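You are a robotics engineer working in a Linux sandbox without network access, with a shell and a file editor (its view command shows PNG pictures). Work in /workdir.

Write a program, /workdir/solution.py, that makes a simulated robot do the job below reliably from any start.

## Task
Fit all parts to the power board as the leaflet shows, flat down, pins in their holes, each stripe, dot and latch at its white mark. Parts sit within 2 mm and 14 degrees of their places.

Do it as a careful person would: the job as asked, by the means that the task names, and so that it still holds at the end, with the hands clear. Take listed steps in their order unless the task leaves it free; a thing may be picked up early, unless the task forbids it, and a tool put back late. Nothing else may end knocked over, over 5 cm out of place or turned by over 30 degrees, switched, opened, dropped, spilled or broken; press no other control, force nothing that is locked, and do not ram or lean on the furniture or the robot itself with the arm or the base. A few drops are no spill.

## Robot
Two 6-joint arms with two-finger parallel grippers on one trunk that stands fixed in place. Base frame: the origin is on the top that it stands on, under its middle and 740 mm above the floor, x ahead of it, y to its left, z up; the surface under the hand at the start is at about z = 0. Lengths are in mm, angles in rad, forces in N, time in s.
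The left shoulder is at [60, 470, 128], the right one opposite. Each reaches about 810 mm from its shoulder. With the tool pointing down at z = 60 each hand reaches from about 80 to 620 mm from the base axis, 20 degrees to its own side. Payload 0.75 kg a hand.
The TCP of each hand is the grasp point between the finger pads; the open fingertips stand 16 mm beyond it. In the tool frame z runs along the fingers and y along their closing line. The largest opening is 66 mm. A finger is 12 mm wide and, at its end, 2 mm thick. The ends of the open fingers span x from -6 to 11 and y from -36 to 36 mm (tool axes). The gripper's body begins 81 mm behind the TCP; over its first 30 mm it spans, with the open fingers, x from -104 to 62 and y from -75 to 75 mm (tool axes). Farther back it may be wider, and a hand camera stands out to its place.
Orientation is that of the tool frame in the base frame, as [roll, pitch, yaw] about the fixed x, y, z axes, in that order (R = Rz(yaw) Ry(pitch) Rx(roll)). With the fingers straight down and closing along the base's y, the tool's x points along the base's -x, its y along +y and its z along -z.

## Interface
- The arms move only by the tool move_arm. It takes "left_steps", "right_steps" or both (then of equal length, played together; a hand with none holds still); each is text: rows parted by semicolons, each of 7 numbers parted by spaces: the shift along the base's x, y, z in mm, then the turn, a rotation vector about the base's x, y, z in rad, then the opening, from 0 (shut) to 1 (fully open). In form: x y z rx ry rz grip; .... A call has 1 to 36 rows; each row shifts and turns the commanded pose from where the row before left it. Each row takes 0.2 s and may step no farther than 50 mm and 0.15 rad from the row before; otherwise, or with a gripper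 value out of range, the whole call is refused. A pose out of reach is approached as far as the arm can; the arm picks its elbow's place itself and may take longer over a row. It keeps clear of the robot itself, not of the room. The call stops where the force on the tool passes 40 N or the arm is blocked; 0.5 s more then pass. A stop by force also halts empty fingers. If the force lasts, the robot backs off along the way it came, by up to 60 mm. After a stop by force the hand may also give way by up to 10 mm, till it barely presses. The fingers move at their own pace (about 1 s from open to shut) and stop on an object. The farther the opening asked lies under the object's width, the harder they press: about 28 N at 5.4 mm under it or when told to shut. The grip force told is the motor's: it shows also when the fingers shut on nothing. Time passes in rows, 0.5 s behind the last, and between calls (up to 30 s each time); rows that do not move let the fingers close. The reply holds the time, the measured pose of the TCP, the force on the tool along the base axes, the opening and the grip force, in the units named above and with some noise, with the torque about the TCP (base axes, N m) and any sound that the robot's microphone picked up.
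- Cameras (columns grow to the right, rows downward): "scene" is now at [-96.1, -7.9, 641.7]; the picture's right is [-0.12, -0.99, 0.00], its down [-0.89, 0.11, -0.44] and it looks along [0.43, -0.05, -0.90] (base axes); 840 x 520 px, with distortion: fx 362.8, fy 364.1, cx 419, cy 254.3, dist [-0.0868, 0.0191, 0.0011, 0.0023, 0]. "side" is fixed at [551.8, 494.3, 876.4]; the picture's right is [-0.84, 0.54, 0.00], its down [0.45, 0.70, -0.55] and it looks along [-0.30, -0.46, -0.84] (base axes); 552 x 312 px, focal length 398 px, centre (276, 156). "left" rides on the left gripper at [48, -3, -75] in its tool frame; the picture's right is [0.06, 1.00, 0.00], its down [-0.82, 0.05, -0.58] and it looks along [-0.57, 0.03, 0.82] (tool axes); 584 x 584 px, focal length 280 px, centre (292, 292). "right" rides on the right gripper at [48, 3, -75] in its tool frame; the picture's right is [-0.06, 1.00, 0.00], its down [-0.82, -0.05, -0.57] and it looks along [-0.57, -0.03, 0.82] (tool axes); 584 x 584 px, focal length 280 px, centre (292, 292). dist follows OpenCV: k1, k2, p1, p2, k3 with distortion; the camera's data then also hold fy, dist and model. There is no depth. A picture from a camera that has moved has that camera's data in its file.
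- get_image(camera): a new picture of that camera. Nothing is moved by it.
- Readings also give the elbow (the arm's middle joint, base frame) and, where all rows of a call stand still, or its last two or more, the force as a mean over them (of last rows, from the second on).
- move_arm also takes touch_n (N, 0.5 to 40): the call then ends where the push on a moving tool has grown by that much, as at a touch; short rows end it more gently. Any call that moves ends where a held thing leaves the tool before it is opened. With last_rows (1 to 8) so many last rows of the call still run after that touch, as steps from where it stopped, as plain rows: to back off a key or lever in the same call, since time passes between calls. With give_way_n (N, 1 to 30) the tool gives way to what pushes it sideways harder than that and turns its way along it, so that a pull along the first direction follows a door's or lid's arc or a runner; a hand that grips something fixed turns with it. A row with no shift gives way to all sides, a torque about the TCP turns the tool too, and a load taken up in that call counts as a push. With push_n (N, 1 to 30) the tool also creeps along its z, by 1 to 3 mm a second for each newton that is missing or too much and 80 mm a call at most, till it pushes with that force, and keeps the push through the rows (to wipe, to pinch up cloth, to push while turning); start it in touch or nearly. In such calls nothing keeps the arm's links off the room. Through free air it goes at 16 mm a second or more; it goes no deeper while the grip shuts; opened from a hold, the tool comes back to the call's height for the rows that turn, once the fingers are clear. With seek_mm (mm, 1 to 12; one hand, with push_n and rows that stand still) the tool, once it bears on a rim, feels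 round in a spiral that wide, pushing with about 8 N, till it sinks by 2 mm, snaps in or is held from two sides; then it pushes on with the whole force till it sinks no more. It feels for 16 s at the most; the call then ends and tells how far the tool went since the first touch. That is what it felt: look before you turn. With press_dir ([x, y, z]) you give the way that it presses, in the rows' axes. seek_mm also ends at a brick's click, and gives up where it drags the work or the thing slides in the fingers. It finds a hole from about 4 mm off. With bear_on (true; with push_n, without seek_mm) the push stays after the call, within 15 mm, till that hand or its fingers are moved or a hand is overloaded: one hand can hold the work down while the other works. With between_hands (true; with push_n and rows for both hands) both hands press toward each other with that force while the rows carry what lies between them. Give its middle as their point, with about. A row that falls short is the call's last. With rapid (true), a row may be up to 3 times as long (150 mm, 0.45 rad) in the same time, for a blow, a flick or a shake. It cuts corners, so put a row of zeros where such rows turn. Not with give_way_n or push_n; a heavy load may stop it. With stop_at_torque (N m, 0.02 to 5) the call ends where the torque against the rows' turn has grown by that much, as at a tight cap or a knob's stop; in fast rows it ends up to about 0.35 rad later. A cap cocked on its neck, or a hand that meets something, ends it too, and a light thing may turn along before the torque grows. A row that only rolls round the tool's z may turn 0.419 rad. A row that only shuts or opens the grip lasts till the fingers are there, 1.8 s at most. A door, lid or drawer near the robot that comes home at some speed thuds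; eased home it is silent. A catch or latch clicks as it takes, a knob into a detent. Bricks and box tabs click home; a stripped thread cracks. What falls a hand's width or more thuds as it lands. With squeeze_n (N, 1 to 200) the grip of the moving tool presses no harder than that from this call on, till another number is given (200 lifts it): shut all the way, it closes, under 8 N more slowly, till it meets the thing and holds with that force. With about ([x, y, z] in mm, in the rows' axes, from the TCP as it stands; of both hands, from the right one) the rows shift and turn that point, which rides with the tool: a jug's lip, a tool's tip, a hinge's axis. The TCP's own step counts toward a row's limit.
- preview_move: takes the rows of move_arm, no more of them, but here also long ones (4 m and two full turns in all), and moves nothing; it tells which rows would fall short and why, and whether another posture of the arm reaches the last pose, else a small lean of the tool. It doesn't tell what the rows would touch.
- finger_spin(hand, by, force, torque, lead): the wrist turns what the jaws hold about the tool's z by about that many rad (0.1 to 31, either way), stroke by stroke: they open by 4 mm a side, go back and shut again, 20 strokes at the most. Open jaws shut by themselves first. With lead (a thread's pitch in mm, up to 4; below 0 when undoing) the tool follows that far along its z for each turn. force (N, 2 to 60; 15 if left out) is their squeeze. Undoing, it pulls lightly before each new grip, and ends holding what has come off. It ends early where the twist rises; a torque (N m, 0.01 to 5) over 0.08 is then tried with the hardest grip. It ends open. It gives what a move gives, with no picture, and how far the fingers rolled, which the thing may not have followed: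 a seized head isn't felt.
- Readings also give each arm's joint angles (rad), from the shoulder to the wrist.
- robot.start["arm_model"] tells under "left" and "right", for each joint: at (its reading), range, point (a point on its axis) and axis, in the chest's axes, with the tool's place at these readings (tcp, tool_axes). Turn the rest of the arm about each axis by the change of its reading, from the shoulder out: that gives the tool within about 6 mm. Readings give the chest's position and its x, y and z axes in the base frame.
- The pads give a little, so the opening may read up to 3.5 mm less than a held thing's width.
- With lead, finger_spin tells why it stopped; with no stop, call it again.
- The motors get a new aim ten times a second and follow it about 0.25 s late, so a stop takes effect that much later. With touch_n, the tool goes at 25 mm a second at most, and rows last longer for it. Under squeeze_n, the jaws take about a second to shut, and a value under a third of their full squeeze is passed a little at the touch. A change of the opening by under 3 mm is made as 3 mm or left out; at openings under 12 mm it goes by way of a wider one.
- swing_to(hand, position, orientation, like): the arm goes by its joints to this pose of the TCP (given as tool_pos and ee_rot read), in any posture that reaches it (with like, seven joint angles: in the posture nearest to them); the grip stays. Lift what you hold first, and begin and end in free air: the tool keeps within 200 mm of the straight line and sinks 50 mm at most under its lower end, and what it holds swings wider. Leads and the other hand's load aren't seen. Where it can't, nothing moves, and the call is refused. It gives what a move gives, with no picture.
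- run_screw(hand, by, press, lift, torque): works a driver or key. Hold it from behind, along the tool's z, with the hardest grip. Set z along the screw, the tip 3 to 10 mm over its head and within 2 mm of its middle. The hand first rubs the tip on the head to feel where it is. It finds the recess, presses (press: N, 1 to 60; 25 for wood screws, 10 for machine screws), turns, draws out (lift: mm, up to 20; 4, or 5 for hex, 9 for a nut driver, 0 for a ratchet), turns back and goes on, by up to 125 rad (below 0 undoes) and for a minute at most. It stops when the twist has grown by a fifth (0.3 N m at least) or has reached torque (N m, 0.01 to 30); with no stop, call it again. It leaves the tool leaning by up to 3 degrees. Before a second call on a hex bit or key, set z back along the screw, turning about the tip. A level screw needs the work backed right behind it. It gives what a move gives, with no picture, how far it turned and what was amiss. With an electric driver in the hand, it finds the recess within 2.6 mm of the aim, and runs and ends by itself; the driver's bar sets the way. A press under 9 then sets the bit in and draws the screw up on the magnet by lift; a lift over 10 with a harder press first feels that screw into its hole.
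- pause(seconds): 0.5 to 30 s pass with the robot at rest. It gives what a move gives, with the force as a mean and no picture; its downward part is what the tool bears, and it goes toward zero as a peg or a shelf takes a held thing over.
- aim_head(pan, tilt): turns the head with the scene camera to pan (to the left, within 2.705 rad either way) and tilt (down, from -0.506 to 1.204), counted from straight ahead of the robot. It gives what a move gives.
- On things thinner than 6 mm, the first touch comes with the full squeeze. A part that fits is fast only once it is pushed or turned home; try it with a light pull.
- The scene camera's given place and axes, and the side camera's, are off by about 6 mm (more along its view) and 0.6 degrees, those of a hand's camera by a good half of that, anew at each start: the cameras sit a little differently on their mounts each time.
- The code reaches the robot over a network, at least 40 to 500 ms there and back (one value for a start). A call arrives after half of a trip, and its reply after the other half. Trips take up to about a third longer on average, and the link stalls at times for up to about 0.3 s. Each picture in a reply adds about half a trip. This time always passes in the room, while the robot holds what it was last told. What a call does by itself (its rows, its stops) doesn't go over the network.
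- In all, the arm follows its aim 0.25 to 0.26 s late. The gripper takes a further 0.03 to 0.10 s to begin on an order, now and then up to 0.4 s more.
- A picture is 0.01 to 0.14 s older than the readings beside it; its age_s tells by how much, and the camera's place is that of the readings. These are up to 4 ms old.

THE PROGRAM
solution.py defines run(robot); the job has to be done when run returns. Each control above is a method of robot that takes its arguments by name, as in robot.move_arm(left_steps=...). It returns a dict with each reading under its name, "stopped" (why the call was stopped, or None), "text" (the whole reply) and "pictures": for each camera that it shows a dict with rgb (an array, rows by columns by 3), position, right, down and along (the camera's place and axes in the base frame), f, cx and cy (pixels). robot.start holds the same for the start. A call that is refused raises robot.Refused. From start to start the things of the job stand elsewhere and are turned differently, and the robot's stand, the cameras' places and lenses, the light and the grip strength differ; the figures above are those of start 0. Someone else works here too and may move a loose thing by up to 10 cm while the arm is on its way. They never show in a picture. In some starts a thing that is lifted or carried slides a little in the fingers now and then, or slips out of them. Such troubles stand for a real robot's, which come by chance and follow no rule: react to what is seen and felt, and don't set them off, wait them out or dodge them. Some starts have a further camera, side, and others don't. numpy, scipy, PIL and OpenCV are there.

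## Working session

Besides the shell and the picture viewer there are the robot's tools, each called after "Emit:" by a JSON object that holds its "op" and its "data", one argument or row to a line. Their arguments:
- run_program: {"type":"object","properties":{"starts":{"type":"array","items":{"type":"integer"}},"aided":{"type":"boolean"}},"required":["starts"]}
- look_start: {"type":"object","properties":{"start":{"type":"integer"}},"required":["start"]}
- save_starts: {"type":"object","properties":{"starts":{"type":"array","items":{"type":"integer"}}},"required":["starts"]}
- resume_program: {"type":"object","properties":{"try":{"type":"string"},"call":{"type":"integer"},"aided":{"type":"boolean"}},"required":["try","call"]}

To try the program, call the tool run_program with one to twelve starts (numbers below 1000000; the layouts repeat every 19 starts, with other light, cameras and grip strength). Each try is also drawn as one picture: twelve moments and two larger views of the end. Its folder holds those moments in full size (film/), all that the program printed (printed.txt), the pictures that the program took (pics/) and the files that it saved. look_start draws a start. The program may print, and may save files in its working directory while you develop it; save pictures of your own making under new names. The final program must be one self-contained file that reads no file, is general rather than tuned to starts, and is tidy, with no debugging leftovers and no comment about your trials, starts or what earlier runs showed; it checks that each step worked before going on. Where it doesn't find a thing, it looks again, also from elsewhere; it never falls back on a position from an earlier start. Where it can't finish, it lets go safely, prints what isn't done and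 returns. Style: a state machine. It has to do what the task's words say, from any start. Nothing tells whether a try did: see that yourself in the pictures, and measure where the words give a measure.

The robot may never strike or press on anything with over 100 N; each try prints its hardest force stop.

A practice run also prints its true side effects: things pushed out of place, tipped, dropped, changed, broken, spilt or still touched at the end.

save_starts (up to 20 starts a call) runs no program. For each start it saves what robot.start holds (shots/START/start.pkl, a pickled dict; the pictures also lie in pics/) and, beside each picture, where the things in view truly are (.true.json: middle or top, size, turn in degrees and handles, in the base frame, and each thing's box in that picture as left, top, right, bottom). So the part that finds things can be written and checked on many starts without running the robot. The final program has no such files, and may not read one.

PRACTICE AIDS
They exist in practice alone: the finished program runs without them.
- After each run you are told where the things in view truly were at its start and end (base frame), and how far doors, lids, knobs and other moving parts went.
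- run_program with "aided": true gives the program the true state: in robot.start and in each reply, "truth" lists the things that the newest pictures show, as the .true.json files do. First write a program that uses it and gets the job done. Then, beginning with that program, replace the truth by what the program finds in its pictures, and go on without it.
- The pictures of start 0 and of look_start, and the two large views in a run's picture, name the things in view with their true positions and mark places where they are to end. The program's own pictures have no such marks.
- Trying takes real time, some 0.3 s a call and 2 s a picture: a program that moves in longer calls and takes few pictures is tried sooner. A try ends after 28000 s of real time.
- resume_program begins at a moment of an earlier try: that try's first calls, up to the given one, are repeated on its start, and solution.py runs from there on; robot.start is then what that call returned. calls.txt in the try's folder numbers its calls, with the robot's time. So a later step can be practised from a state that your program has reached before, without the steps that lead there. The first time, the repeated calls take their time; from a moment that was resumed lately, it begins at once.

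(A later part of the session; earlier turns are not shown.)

```bash
cd /workdir/src; cat 50_arm.py 55_survey.py; cat ../dev/x4.py; cat ../dev/data.py ../dev/build.py
```

```text
# ---------------------------------------------------------------- one arm

FULL_OPENING = 66.0


class Setback(Exception):
    """A step did not go as planned."""


def twist_at(point, origin, axes):
    """How a shift along, and a turn about, these axes at origin move a pose at point."""
    J = np.zeros((6, 6))
    J[:3, :3] = J[3:, 3:] = axes
    J[:3, 3:] = np.cross(axes.T, point - origin).T
    return J


def cheapest(costs, penalties, batch=24, limit=np.inf):
    """The index with the least sum of cost and penalty, and that sum; penalties are dear to work out."""
    order, best = np.argsort(costs), None
    for first in range(0, len(order), batch):
        some = order[first:first + batch]
        some = some[costs[some] < limit]
        if not len(some):
            break
        totals = costs[some] + penalties(some)
        if totals.min() < limit:
            best, limit = some[totals.argmin()], totals.min()
    return best, limit


class Arm:
    """An arm. Its joint angles are as the motors read them; its poses are the true ones, once calibrated."""
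    PARK = np.array([0.1, -0.5, 1.7, 0, 1.7, 0])

    def __init__(self, robot, name):
        self.robot, self.name, self.side = robot, name, SIDES[name]
        self.errors = np.zeros(18)  # of its base (6), its joints' zeros (6) and its camera's mount (6)
        self.bias = np.zeros(6)  # of the joints' readings against those that come with a picture
        self.edge = np.zeros(6)  # where each joint's command lies in its play, from -1 to 1
        self.grip, self.gain = FULL_OPENING, np.ones(3)
        self.load = np.zeros((0, 3))  # the corners of what it holds, in the tool frame
        self.take(robot.start)

    def take(self, reply):
        self.reply, self.opening = reply, reply[self.name + '_opening']
        self.q = np.delete(reply[self.name + '_joint angles'], 2) + self.bias

    def tool_at(self, q):
        return small(self.errors[:6]) @ forward(self.side, q + self.errors[6:12])

    def joints_for(self, T):
        return inverse(self.side, inv(small(self.errors[:6])) @ T) - self.errors[6:12]

    @property
    def mount(self):
        return small(self.errors[12:]) @ camera_mount(self.side)

    @property
    def tool(self):
        return self.tool_at(self.q)

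    def look(self):
        view = View(self.robot.get_image(camera=self.name)['pictures'][self.name])
        change = wrap(inverse(self.side, view.told @ inv(camera_mount(self.side))) - self.q)
        if abs(change).max() < 0.1:
            self.bias, self.q = self.bias + 0.3 * change, self.q + change
        view.q, view.tool, view.opening, view.gain = self.q, self.tool, self.opening, self.gain
        view.pose = view.tool @ self.mount
        return view

    def jacobian(self, q, point):
        """How each of the errors moves a pose at this point that rides on the hand."""
        q = q + self.errors[6:12]
        T, elbow, wrist = links(self.side, q)
        s, upper = -self.side, rz(-self.side * q[0])
        fore = upper @ ry(q[1] + q[2])
        axes = np.array([s * EZ, upper[:, 1], upper[:, 1], s * fore[:, 2],
                         (fore @ rz(s * q[3]))[:, 1], s * T[:3, 2]])
        pivots = np.array([shoulder(self.side)] * 2 + [elbow] + [wrist] * 3)
        return np.c_[twist_at(point, np.zeros(3), np.eye(3)), np.r_[np.cross(axes, point - pivots).T, axes.T],
                     twist_at(point, T[:3, 3], T[:3, :3])]

    def strain(self, q):
        """A cost that grows toward the ends of the joints' ranges and the singular postures."""
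        room = np.minimum(q - JOINT_MIN, JOINT_MAX - q)
        room[..., 4] = np.minimum(room[..., 4], q[..., 4] + self.errors[10] - JOINT_MIN[4])
        cost = ((1 - room / (0.1, 0.2, 0.3, 0.5, 0.4, 0.3)).clip(0) ** 2).sum(-1) + 0.15 * q[..., 3] ** 2
        return np.where((room > 0).all(-1), cost, np.inf)

    def clearance(self, blocks, q, opening=None, load=None):
        """How far the arm and its load keep from the blocks in each of these postures."""
        points, radii, spread = hand_balls()
        load = self.load if load is None else load
        points = np.vstack([points + spread * (self.grip_width if opening is None else opening), load])
        T, elbow, wrist = links(self.side, q + self.errors[6:12])
        crook = elbow - (rz(-self.side * q[..., 0]) @ ry(q[..., 1]))[..., 0] * UPPER_ARM[0]
        limbs = np.stack([crook, elbow, *(wrist + share * (elbow - wrist) for share in (0.15, 0.3, 0.45, 0.6))], -2)
        points = carry(small(self.errors[:6]), np.concatenate([carry(T, points), limbs], -2))
        return clearance(blocks, points, np.r_[radii, np.zeros(len(load)), 10, 50, [35] * 4])

    @property
    def grip_width(self):
        return max(self.grip, self.opening)

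    @staticmethod
    def friction(q):
        """How far gravity takes each joint past its command, and half the play about that."""
        reach = ry(q[1])[0] @ UPPER_ARM
        return (np.array([0, 13.8 + 0.055 * reach, 6.5, 0, 0, 0]) / 1000,
                np.array([3, 15.4 + 0.028 * reach, 8.5, 3, 4.5, 4]) / 1000)

    def command_for(self, q, edge):
        sag, play = self.friction(q)
        return q - sag + play * edge

    def rows(self, start, end, stride):
        for count in itertools.count(1):
            poses = forward(self.side, np.linspace(start, end, count + 1))
            steps = np.c_[np.diff(poses[:, :3, 3], axis=0), turn_vector(poses[1:, :3, :3] @ inv(poses[:-1])[:, :3, :3])]
            if lengths(steps[:, :3]).max() <= stride and lengths(steps[:, 3:]).max() <= 0.14:
                return list(steps)

    def play(self, steps, **options):
        for first in range(0, len(steps), 36):
            text = '; '.join('%.3f %.3f %.3f %.6f %.6f %.6f %.4f' % (*step, self.grip / FULL_OPENING)
                             for step in steps[first:first + 36])
            self.take(self.robot.move_arm(**{self.name + '_steps': text}, **options))
            if self.reply['stopped'] or 'out of reach' in self.reply['text']:
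                self.edge = np.zeros(6)
                raise Setback(self.reply['stopped'] or 'the arm fell short')

    def move(self, path, stride=45.0, share=1.0, rest=0):
        """Goes by the joints through these postures, taking up this share of their play as they reverse."""
        start, q, edge, steps = self.q, self.q, self.edge, []
        aim = first = self.command_for(q, edge)
        for goal in path:
            turned = np.where(abs(goal - q) > 0.0007, np.sign(goal - q), edge)
            slack = share * (turned - edge) * self.friction(q)[1]
            if abs(slack).max() > 0.01 and abs(goal - q).max() > 0.01:
                steps += self.rows(aim, aim + slack, stride)
                aim, slack = aim + slack, 0
            end = aim + slack + self.command_for(goal, turned) - self.command_for(q, turned)
            steps += self.rows(aim, end, stride)
            far, aim, q, edge = abs(goal - q) > 0.01, end, goal, turned
        self.play(steps + [np.zeros(6)] * rest)
        sag, play = self.friction(self.q)
        self.edge = np.where(far, edge, ((aim - self.q + sag) / play).clip(-1, 1))

    def line(self, goal, stride=12.0, **options):
        """Goes straight to this pose of the tool."""
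        way = gap(goal, self.tool)
        shares = np.linspace(0, 1, 2 + int(norm(way[:3]) / 25))[1:]
        path = self.joints_for(np.array([moved(self.tool, share * way[:3], share * way[3:]) for share in shares]))
        if not abs(np.diff([self.q, *path], axis=0)).max() < 0.8:
            raise Setback('no straight way')
        self.move(path, stride, **options)

    def set_grip(self, width):
        self.grip = float(np.clip(width, 0, FULL_OPENING))
        self.play([np.zeros(6)])

    def route(self, blocks, goal):
        """Postures that lead to goal with room to spare, or None."""
        least = self.clearance(blocks, np.array([self.q, goal]))
        ends = self.tool_at(np.array([self.q, goal]))
        inward = -unit((ends[:, :3, 3] - shoulder(self.side)) * [1, 1, 0])
        paths = []
        for height, back in ((0, 0), (70, 0), (110, 0), (110, 50), (170, 70), (240, 120)):
            rise = (height - ends[:, 2, 3]).clip(0)
            vias = self.joints_for(moved(ends, rise[:, None] * EZ + back * inward))
            paths.append([self.q, *vias[rise + back > 0], goal])
        paths += [[*path[:2], self.PARK, *path[-2:]] for path in paths[3:]]
        for path in paths:
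            if np.isnan(path).any():
                continue
            postures = np.vstack([np.linspace(a, b, 2 + int(abs(b - a).max() / 0.03)) for a, b in zip(path, path[1:])])
            tips = self.tool_at(postures)[:, :3, 3]
            needed = np.minimum(least - 0.5 + 0.25 * lengths(tips[:, None] - ends[:, :3, 3]), 12).min(1)
            if (self.clearance(blocks, postures) >= needed).all():
                return path[1:]
        return None

    def travel(self, blocks, goal, then=()):
        path = self.route(blocks, goal)
        if path is None:
            raise Setback('no free way')
        self.move([*path, *then])

    def swing(self, q):
        T = forward(self.side, q)
        self.take(self.robot.swing_to(hand=self.name, position=T[:3, 3].tolist(),
                                      orientation=Rotation.from_matrix(T[:3, :3]).as_euler('xyz').tolist(),
                                      like=np.insert(q, 2, 0).tolist()))

    def viewpoints(self, target, ranges, rng, count=700):
        """Postures at random whose camera has the target in view, and where the camera then is."""
        outward = math.atan2(*(target - shoulder(self.side))[1::-1])
        R = (rz(outward) @ ry(rng.uniform(-0.9, 0.55, count)) @ rx(rng.normal(0, 0.25, count))
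             @ rz(rng.uniform(-np.pi, np.pi, count)) @ DOWN)
        seen = unit(np.c_[rng.uniform(-0.1, 0.1, count), rng.uniform(-0.4, 0, count), np.ones(count)])
        local = carry(self.mount, seen * rng.uniform(*ranges, (count, 1)))
        tools = pose(R, target - np.einsum('nij,nj->ni', R, local))
        return self.joints_for(tools), carry(tools, self.mount[:3, 3])


def calibrate(arms, sightings, board):
    """Fits the arms' errors and the board's pose to the cameras' poses as the board showed them."""
    doubt = np.r_[[3] * 3, [0.006] * 3, [0.008, 0.02, 0.02, 0.06, 0.06, 0.06], [4] * 3, [0.008] * 3]
    weight = 1 / np.r_[np.tile(doubt, len(arms)), 100, 100, 1]
    noise, focus = np.repeat([0.15, 0.0006], 3), pose(p=(0, 0, 110))
    for damping in (100, 30, 10, 3, 2, 2):
        A, b, misses = [np.diag(weight)], [-weight * np.r_[np.ravel([a.errors for a in arms]), 0, 0, 0]], []
        for arm, q, camera in sightings:
            expected = arm.tool_at(q) @ arm.mount @ focus
            miss = gap(board @ camera @ focus, expected) / noise
            J, first = np.zeros((6, len(weight))), 18 * arms.index(arm)
            J[:, first:first + 18] = arm.jacobian(q, expected[:3, 3])
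            J[:, -3:] = -twist_at(expected[:3, 3], board[:3, 3], np.eye(3))[:, [0, 1, 5]]
            misses.append(norm(miss) / 6 ** 0.5)
            trust = 1 / math.hypot(1, misses[-1] / damping)
            A.append(trust * J / noise[:, None])
            b.append(trust * miss)
        x = np.linalg.lstsq(np.vstack(A), np.concatenate(b), rcond=None)[0]
        for k, arm in enumerate(arms):
            arm.errors = arm.errors + x[18 * k:18 * k + 18]
        board = moved(board, (x[-3], x[-2], 0), x[-1] * EZ)
    return board, np.array(misses)


# ---------------------------------------------------------------- finding the station and the parts

def balance(views, board):
    """The gains that give the board its usual brown in one camera's views."""
    points = carry(board, np.transpose(grid(np.arange(-110, 111, 7), np.arange(-65, 66, 7), [0])))
    colours = []
    for view in views:
        pixels = view.project(points)
        x, y = pixels[view.holds(pixels)].round().astype(int).T
        colours.append(view.rgb[y, x][~finger_mask(view, 3)[y, x]])
    return BOARD_BROWN / np.median(np.vstack(colours), axis=0)


def find_station(views, step, angles):
    """The pose at which the two foams cover most of the pink in the views, and the share that is pink."""
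    plane, half, pink = pose(p=(330, 0, FOAM_Z)), np.array([300, 460]), 0.0
    is_pink = likelihood('foam') > sum(likelihood(colour) for colour in ('table', 'mat', 'paper', 'board', 'cloth'))
    for view in views:
        votes = np.where(is_pink[tone_bins(view.rgb * view.gain)], 1, -1) * ~finger_mask(view, 3)
        flat, valid = view.flatten(votes.astype(np.float32), plane, half, step)
        pink = pink + flat * valid
    pink, best = pink.clip(-1, 1), (-np.inf, None)
    middle, size, apart = half / step, 2 * np.round(np.array(FOAM_HALF) / step).astype(int) + 1, round(FOAM_Y / step)
    for angle in angles:
        turned = cv2.warpAffine(pink, cv2.getRotationMatrix2D(middle, math.degrees(angle), 1), pink.shape[::-1])
        cover = cv2.blur(turned, size, borderType=cv2.BORDER_CONSTANT)
        _, score, _, at = cv2.minMaxLoc(cover[2 * apart:] + cover[:-2 * apart])
        if score > best[0]:
            shift = (np.add(at, (0, apart)) - middle) * step - (FOAM_X, 0)
            best = score, plane @ pose(rz(angle)) @ pose(p=(*shift, -FOAM_Z))
    return best[1], best[0] / 4 + 0.5


@functools.cache
def likelihood_of(shape):
    """How often a kind of part shows each tone."""
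    shares = np.bincount(shape.paint, shape.areas) / shape.areas.sum()
    return sum(share * likelihood(colour) for share, colour in zip(shares, shape.colours))


class Chart:
    """The tones that some views show just above the floors of the work area."""
    STEP = 2.0

    def __init__(self, room, views):
        self.views = views
        x, y = np.meshgrid(np.arange(-20, 580, self.STEP), np.arange(-540, 500, self.STEP))
        self.points = np.stack([x, y, 0 * x], -1)
        self.points[..., 2] = room.floor_at(self.points) + 6
        self.free = np.min([block.distance(self.points) for block in room.fixtures()], axis=0) > 0
        self.layers = []
        for view in views:
            pixels = view.project(self.points).astype(np.float32)
            open_ = cv2.remap((~finger_mask(view, 4)).astype(np.uint8), pixels, None, cv2.INTER_NEAREST)
            rays = view.pose[:3, 3] - self.points
            weight = open_ * self.free * ((rays[..., 2] / lengths(rays) - 0.45).clip(0) * 300 / lengths(rays))
            rgb = cv2.remap(cv2.GaussianBlur(view.rgb, (0, 0), 0.6), pixels, None, cv2.INTER_LINEAR) * view.gain
            seen = rgb[weight > 0]
            other = 0.6 * tone_shares(seen) + 0.2 * tone_shares(seen[::3, None] * [[0.8], [0.62]]) + 0.2 * backdrop()
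            self.layers.append((tone_bins(seen), other + 4e-6, weight > 0, weight[weight > 0].astype(np.float32)))

    def spots(self, shape):
        """The places that look most like this kind of part, the best first, with their votes."""
        votes, weights = np.zeros(self.free.shape, np.float32), np.full(self.free.shape, 0.1, np.float32)
        for bins, other, where, weight in self.layers:
            votes[where] += weight * np.log((likelihood_of(shape)[bins] + 2e-6) / other[bins]).clip(-2, 4)
            weights[where] += weight
        votes = cv2.GaussianBlur(votes / weights, (0, 0), 0.3 * shape.radius / self.STEP)
        reach = round((shape.radius + 10) / self.STEP)
        ring = cv2.circle(np.zeros((2 * reach + 1,) * 2, np.uint8), (reach, reach), reach, 1)
        votes -= 0.5 * cv2.dilate(votes.clip(0), ring)
        peaks = (votes == cv2.dilate(votes, np.ones((11, 11), np.uint8))) & (votes > -0.3) & self.free
        order = np.argsort(-votes[peaks])
        return self.points[peaks][order], votes[peaks][order]

    def views_of(self, point, radius, count=4):
        """The views that show this point best, each from another side."""
        ranked, rim = [], point + radius * np.r_[np.eye(3), -np.eye(3)]
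        for view in self.views:
            pixels, ray = view.project(rim), view.pose[:3, 3] - point
            if view.holds(pixels).all() and ray[2] > 0.45 * norm(ray):
                x, y = pixels.astype(int).T
                if finger_mask(view, 3)[y, x].sum() < 2:
                    ranked.append((norm(ray), view))
        chosen = []
        while ranked and len(chosen) < count:
            sides = np.array([unit(view.pose[:3, 3] - point) for view in chosen] + [-EZ])
            costs = [distance * (1 + (sides @ unit(view.pose[:3, 3] - point)).max().clip(0) ** 8)
                     for distance, view in ranked]
            chosen.append(ranked.pop(int(np.argmin(costs)))[1])
        return chosen
import pickle, time, os
np.set_printoptions(precision=2,suppress=True,linewidth=190)
LOGF=None
def P(*a):
    global LOGF
    if LOGF is None: LOGF=open('out.txt','w')
    print(*a,file=LOGF,flush=True)

def scene_view(robot): return View(robot.get_image(camera='scene')['pictures']['scene'])

def look_at(arm, room, rng, target, ranges, cost):
    blocks=room.blocks()+[slab(pose(),(2000,2000),45)]
    q,eyes=arm.viewpoints(target,ranges,rng)
    costs=arm.strain(q)+cost(np.nan_to_num(q),eyes)
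    for _ in range(8):
        k,_=cheapest(costs,lambda some: np.where(arm.clearance(blocks,q[some])>=AMPLE,0,np.inf))
        if k is None: break
        path=arm.route(blocks,q[k])
        if path is not None:
            arm.move(path); return arm.look()
        costs[k]=np.inf
    raise Setback('no view')

def run(robot):
    t0=time.process_time(); rng=np.random.default_rng(int(os.getcwd().split('start')[-1])); LOG=[]
    arms=[Arm(robot,h) for h in SIDES]
    for a in arms: a.swing(a.PARK)
    robot.aim_head(pan=0.0,tilt=1.1)
    pr=Print(); sv=scene_view(robot)
    sc,board,_=pr.search(sv,pose(p=(310,0,24)),180,np.radians(np.arange(0,360,4)))
    sv.gain=balance([sv],board); station,share=find_station([sv],2.0,np.radians(np.arange(-20,21,1)))
    P('board',sc,board[:3,3],np.degrees(yaw_of(board)),'station',station[:3,3],np.degrees(yaw_of(station)),share)
    room=Room(station,board); S=[]; LOG.append(('scene','scene',sv))
    for a in arms:
        views=[]
        for k in range(7):
            target=carry(room.board,(rng.uniform(-50,50),rng.uniform(-30,30),0))
            seen=np.array([v.q for v in views]+[a.q])
            def cost(q,eyes):
                return 0.5*abs(q-a.q).max(1)-lengths((q[:,None]-seen)*[2,1,1,1,1,0.6]).min(1).clip(0,1.2)*bool(views)+3*(0.75-unit(eyes-target)[:,2]).clip(0)
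            v=look_at(a,room,rng,target,(230,270) if k<2 else (170,240),cost); views.append(v)
            sc,Bs,scale=pr.search(v,room.board,60,np.radians(np.arange(-9,10,3)),(0.88,0.94,1,1.06,1.13))
            c=v.pose[:3,3]; Bs[:3,3]=c+(Bs[:3,3]-c)/scale; v.pose=room.board@inv(Bs)@v.pose
            pts,pix=pr.register(v,room.board,(20,0.1))
            if len(pts)>25:
                S.append((a,v.q,inv(room.board)@v.pose)); room.board,m=calibrate(arms,S,room.board)
            P(a.name,k,'%.2f'%sc,len(pts),v.q,v.tool[:3,3],a.reply['time_s']); LOG.append(('calib',a.name,v))
        P(a.name,'calib',m,a.errors*np.repeat([1,1e3,57.3,57.3,1,1e3],3),room.board[:3,3],np.degrees(yaw_of(room.board)))
        for x,y in ((120,70),(120,270),(60,370),(-90,350),(-190,240),(-190,70)):
            target=carry(room.station,(x,y*a.side,10))
            v=look_at(a,room,rng,target,(250,280),lambda q,eyes: 0.15*abs(q-a.q).max(1)+8*(1-unit(eyes-target)[:,2]))
            P(a.name,'survey',v.q,v.tool[:3,3],v.pose[:3,3],a.reply['time_s']); LOG.append(('survey',a.name,v))
        a.travel(room.blocks(),a.PARK)
    for pan in (0.45,-0.45):
        robot.aim_head(pan=pan,tilt=1.1); LOG.append(('scene','scene',scene_view(robot)))
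    for tag,name,v in LOG:
        for a in arms:
            if a.name==name:
                v.tool=a.tool_at(v.q); v.pose=v.tool@a.mount
    pickle.dump(dict(views=[(t,n,v.__dict__) for t,n,v in LOG],errors=[a.errors for a in arms],board=room.board,station=station),open('log.pkl','wb'))
    P('cpu',time.process_time()-t0)

def nudge(a,shift,share):
    sag,play=a.friction(a.q); aim=a.command_for(a.q,a.edge); T0=a.tool; A=forward(a.side,aim)
    step=np.array(shift,float)
    for _ in range(30):
        change=inverse(a.side,moved(A,step))-aim
        real=change-change.clip(-share*play*(1+a.edge),share*play*(1-a.edge))
        miss=shift-(a.tool_at(a.q+real)-T0)[:3,3]
        step[:2]+=0.8*miss[:2]
    n=int(np.ceil(norm(step)/4)); a.play([np.r_[step/n,0,0,0]]*n)
    return aim+change

def fine(a,room,rng):
    for k in range(12):
        while True:
            T=pose(rz(rng.uniform(-3.1,3.1))@DOWN,carry(room.board,(rng.uniform(-105,105),rng.uniform(-55,55),45)))
            if a.strain(a.joints_for(T))<0.5 and a.strain(a.joints_for(moved(T,(0,0,45))))<1: break
        a.travel(room.blocks(),a.joints_for(moved(T,(0,0,45))),then=[a.joints_for(moved(T,(0,0,30))),a.joints_for(moved(T,(0,0,16)))]); a.look()
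        out=unit((T[:3,3]-shoulder(a.side))*[1,1,0]); B=np.array([out,np.cross(EZ,out),EZ]); E=[]
        e=gap(a.tool,T); E.append(B@e[:3]-[0,0,16])
        for h in (8,3,3,3,0):
            goal=moved(T,(0,0,h))
            if len(E)in(3,4): goal[2,3]=a.tool[2,3]
            if k%3==0: a.line(goal,stride=4,share=0.8)
            elif k%3==1:
                aim=nudge(a,goal[:3,3]-a.tool[:3,3],0.8)
            else:
                q=a.joints_for(moved(a.tool,goal[:3,3]-a.tool[:3,3])); a.move([q],stride=4,share=0.8)
            a.look()
            if k%3==1: sag,play=a.friction(a.q); a.edge=((aim-a.q+sag)/play).clip(-1,1)
            E.append(B@(a.tool-goal)[:3,3])
        P('fine',a.name,k%3,'%.0f'%norm((T[:3,3]-shoulder(a.side))[:2]),np.array(E).ravel().round(2).tolist(),(gap(a.tool,T)[3:]*1e3).round().tolist())
from core import *
import pickle,time,json,glob,os,sys
sys.path.insert(0,'/workdir/tmp'); from mont import mont
np.set_printoptions(precision=2,suppress=True,linewidth=190)
class Fake:
    def __init__(s,st): s.start=st
def load007(s):
    f=f'/workdir/tmp/cal007_{s}.pkl'
    st=pickle.load(open(f'/workdir/shots/{s}/start.pkl','rb')); arms={h:Arm(Fake(st),h) for h in SIDES}
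    L=pickle.load(open(f'/workdir/runs/007_start{s}/log.pkl','rb'))
    D=pickle.load(open('/workdir/tmp/reg.pkl','rb')); V=D['007',s]+D.get(('004',s),[])
    board=V[0]['B']; Bt=board.copy()
    S=[(arms[d['h']],inverse(SIDES[d['h']],d['told']@inv(camera_mount(SIDES[d['h']]))),inv(d['B'])@d['cam']) for d in V]
    board,m=calibrate(list(arms.values()),S,board)
    views=[]
    for i,e in enumerate(L):
        if e[0]!='pic': continue
        v=View(e[2]); v.tag=e[4]; v.name=e[1]; v.i=i; v.truth=e[5]
        if e[1] in SIDES:
            a=arms[e[1]]; v.q=inverse(a.side,v.told@inv(camera_mount(a.side))); v.tool=a.tool_at(v.q); v.pose=v.tool@a.mount; v.opening=e[3][e[1]+'_opening']
        views.append(v)
    return arms,board,board@inv(Bt),views
def gains(views,board):
    rng=np.random.default_rng(0); brown=carry(board,np.c_[rng.uniform(-115,115,300),rng.uniform(-70,70,300),np.zeros(300)])
    for h in SIDES:
        A=[]
        for v in views:
            if v.tag=='calib' and v.name==h:
                u=v.project(brown); ok=v.holds(u)&(u[:,1]<240); A.append(v.rgb[u[ok,1].round().astype(int),u[ok,0].round().astype(int)])
        g=BOARD_BROWN/np.median(np.vstack(A),0)
        for v in views:
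            if v.name==h: v.gain=g
def groups007(s):
    arms,board,W,views=load007(s); gains(views,board); G={}
    for v in views:
        if isinstance(v.tag,tuple): G.setdefault((v.tag[0],tuple(v.tag[1])),[]).append(v)
    return [(n.replace(' 2','').replace('bulk','bulk capacitor'),carry(W,p),V) for (n,p),V in G.items()]
def overlay(v,shape,T,size=200,half=None,text='',lines=True):
    c=carry(T,shape.middle); u=v.project(c); sc=v.f/((c-v.pose[:3,3])@v.pose[:3,2]); half=half or shape.radius+5
    k=size/(2*half*sc); M=np.array([[-k,0,size/2+k*u[0]],[0,-k,size/2+k*u[1]]])
    im=cv2.warpAffine(v.rgb[:,:,::-1],M,(size,size),flags=cv2.INTER_CUBIC); im=(255*np.clip(im*v.gain[::-1]/255.,0,1)**0.7).astype(np.uint8)
    f=lambda p: np.round((v.project(carry(T,p))@M[:,:2].T+M[:,2])*16).astype(int)
    if lines:
        pts,_,w,pin=shape.lines(carry(inv(T),v.pose[:3,3]))
        for p,i in zip(f(pts),pin): cv2.circle(im,tuple(p),10,(0,0,255) if i else (255,0,255),-1,cv2.LINE_AA,4)
    cv2.putText(im,text,(2,11),0,.38,(0,255,255))
    return im
def mkview(d):
    v=View.__new__(View); v.__dict__.update(d); return v
def loadlog(run):
    D=pickle.load(open(f'/workdir/runs/{run}/log.pkl','rb')); V=[]
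    for t,n,d in D['views']:
        v=mkview(d); v.tag=t; v.name=n; V.append(v)
    D['views']=V; return D
RUNS={1:'011_start1',**{s:f'012_start{s}' for s in (3,4,5,6,8,11,12)}}
for d in glob.glob('/workdir/runs/013_start*/log.pkl'): RUNS[int(d.split('start')[1].split('/')[0])]=d.split('/')[-2]
def truth(s,board):
    th={}
    for f in glob.glob(f'/workdir/shots/{s}/pics/*.true.json'):
        for t in json.load(open(f))['things']: th[(t['name'],tuple(t['centre']))]=t
    b=[t for t in th.values() if t['name']=='power board'][0]; W=board@inv(pose(rz(np.radians(b['yaw'])),(*b['centre'][:2],24)))
    return [(t['name'],carry(W,t['centre']),t['tilt']) for t in th.values() if t['name']!='power board']
def loadroom(s):
    D=loadlog(RUNS[s]); V=[v for v in D['views'] if v.name!='scene']
    for h in SIDES:
        g=balance([v for v in V if v.name==h and v.tag=='calib'],D['board'])
        for v in V:
            if v.name==h: v.gain=g
    f=f'/workdir/tmp/st{s}.pkl'
    if not os.path.exists(f): pickle.dump(find_station(V,1.0,np.radians(np.arange(-2,2.1,.25)))[0],open(f,'wb'))
    st=pickle.load(open(f'/workdir/shots/{s}/start.pkl','rb')); arms=[Arm(Fake(st),h) for h in SIDES]
    for a,e in zip(arms,D['errors']): a.errors=e; a.q=a.PARK.copy()
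    return Room(pickle.load(open(f,'rb')),D['board']),V,arms
import glob,sys
def core(upto='99'):
    return ''.join(open(f).read() for f in sorted(glob.glob('/workdir/src/[0-9]*.py')) if f.split('/')[-1][:2]<=upto)
if __name__=='__main__':
    s=core()
    open('/workdir/dev/core.py','w').write(s)
    if len(sys.argv)>1:
        if sys.argv[1]!='final': s+='\n\n'+open(sys.argv[1]).read()
        open('/workdir/solution.py','w').write(s)
    compile(s,'s','exec'); print(len(s.splitlines()),'lines')
```

```bash
cd /workdir/dev; export PYTHONPATH=.:$PYTHONPATH; python3 build.py x4.py; cat /workdir/tmp/s3.py; cat /workdir/tmp/mont.py; ls /workdir/shots /workdir/start0/pics
```

```text
1476 lines
from data import *
SH=make_shapes()
for s in RUNS:
    room,V,arms=loadroom(s); T=truth(s,room.board); t=time.time(); ch=Chart(room,V); t1=time.time()-t; line=''
    for kind,sh in SH.items():
        pts,votes=ch.spots(sh); tp=[p for n,p,_ in T if n==kind]; w=''
        for p,v in list(zip(pts,votes))[:len(tp)+2]:
            hit=[n for n,q,_ in T if norm((p-q)[:2])<14]
            w+=('+' if kind in hit else 'o' if hit else 'x')+'%.1f'%v
        line+=' '+''.join(a[:2] for a in kind.split())+':'+w
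    print(s,'%.1f %.1f'%(t1,time.time()-t),line)
import sys,cv2,numpy as np
def mont(files,out,cols=3,rot=True,scale=1.0,crop=None):
    ims=[]
    for f in files:
        im=cv2.imread(f) if isinstance(f,str) else f
        if crop: im=im[crop[1]:crop[3],crop[0]:crop[2]]
        if rot: im=im[::-1,::-1]
        im=cv2.resize(im,None,fx=scale,fy=scale,interpolation=cv2.INTER_CUBIC)
        if isinstance(f,str): cv2.putText(im,f.split('/')[-1][:-4],(3,14),0,0.45,(0,255,255),1)
        ims.append(im)
    h=max(i.shape[0] for i in ims); w=max(i.shape[1] for i in ims)
    ims=[cv2.copyMakeBorder(i,0,h-i.shape[0],0,w-i.shape[1],0) for i in ims]
    while len(ims)%cols: ims.append(np.zeros_like(ims[0]))
    cv2.imwrite(out,np.vstack([np.hstack(ims[i:i+cols]) for i in range(0,len(ims),cols)]))
if __name__=='__main__':
    import argparse
    a=argparse.ArgumentParser(); a.add_argument('files',nargs='+'); a.add_argument('-o',default='/workdir/tmp/a.png'); a.add_argument('-c',type=int,default=3); a.add_argument('-n',action='store_true'); a.add_argument('-s',type=float,default=1); a.add_argument('--crop',default=None)
    a=a.parse_args(); mont(a.files,a.o,a.c,not a.n,a.s,[int(v) for v in a.crop.split(',')] if a.crop else None)
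/workdir/shots:
0
1
10
11
12
13
14
15
16
17
18
2
3
4
5
6
7
8
9

/workdir/start0/pics:
000_left.json
000_left.png
000_right.json
000_right.png
000_scene.json
000_scene.png
000_side.json
000_side.png
```

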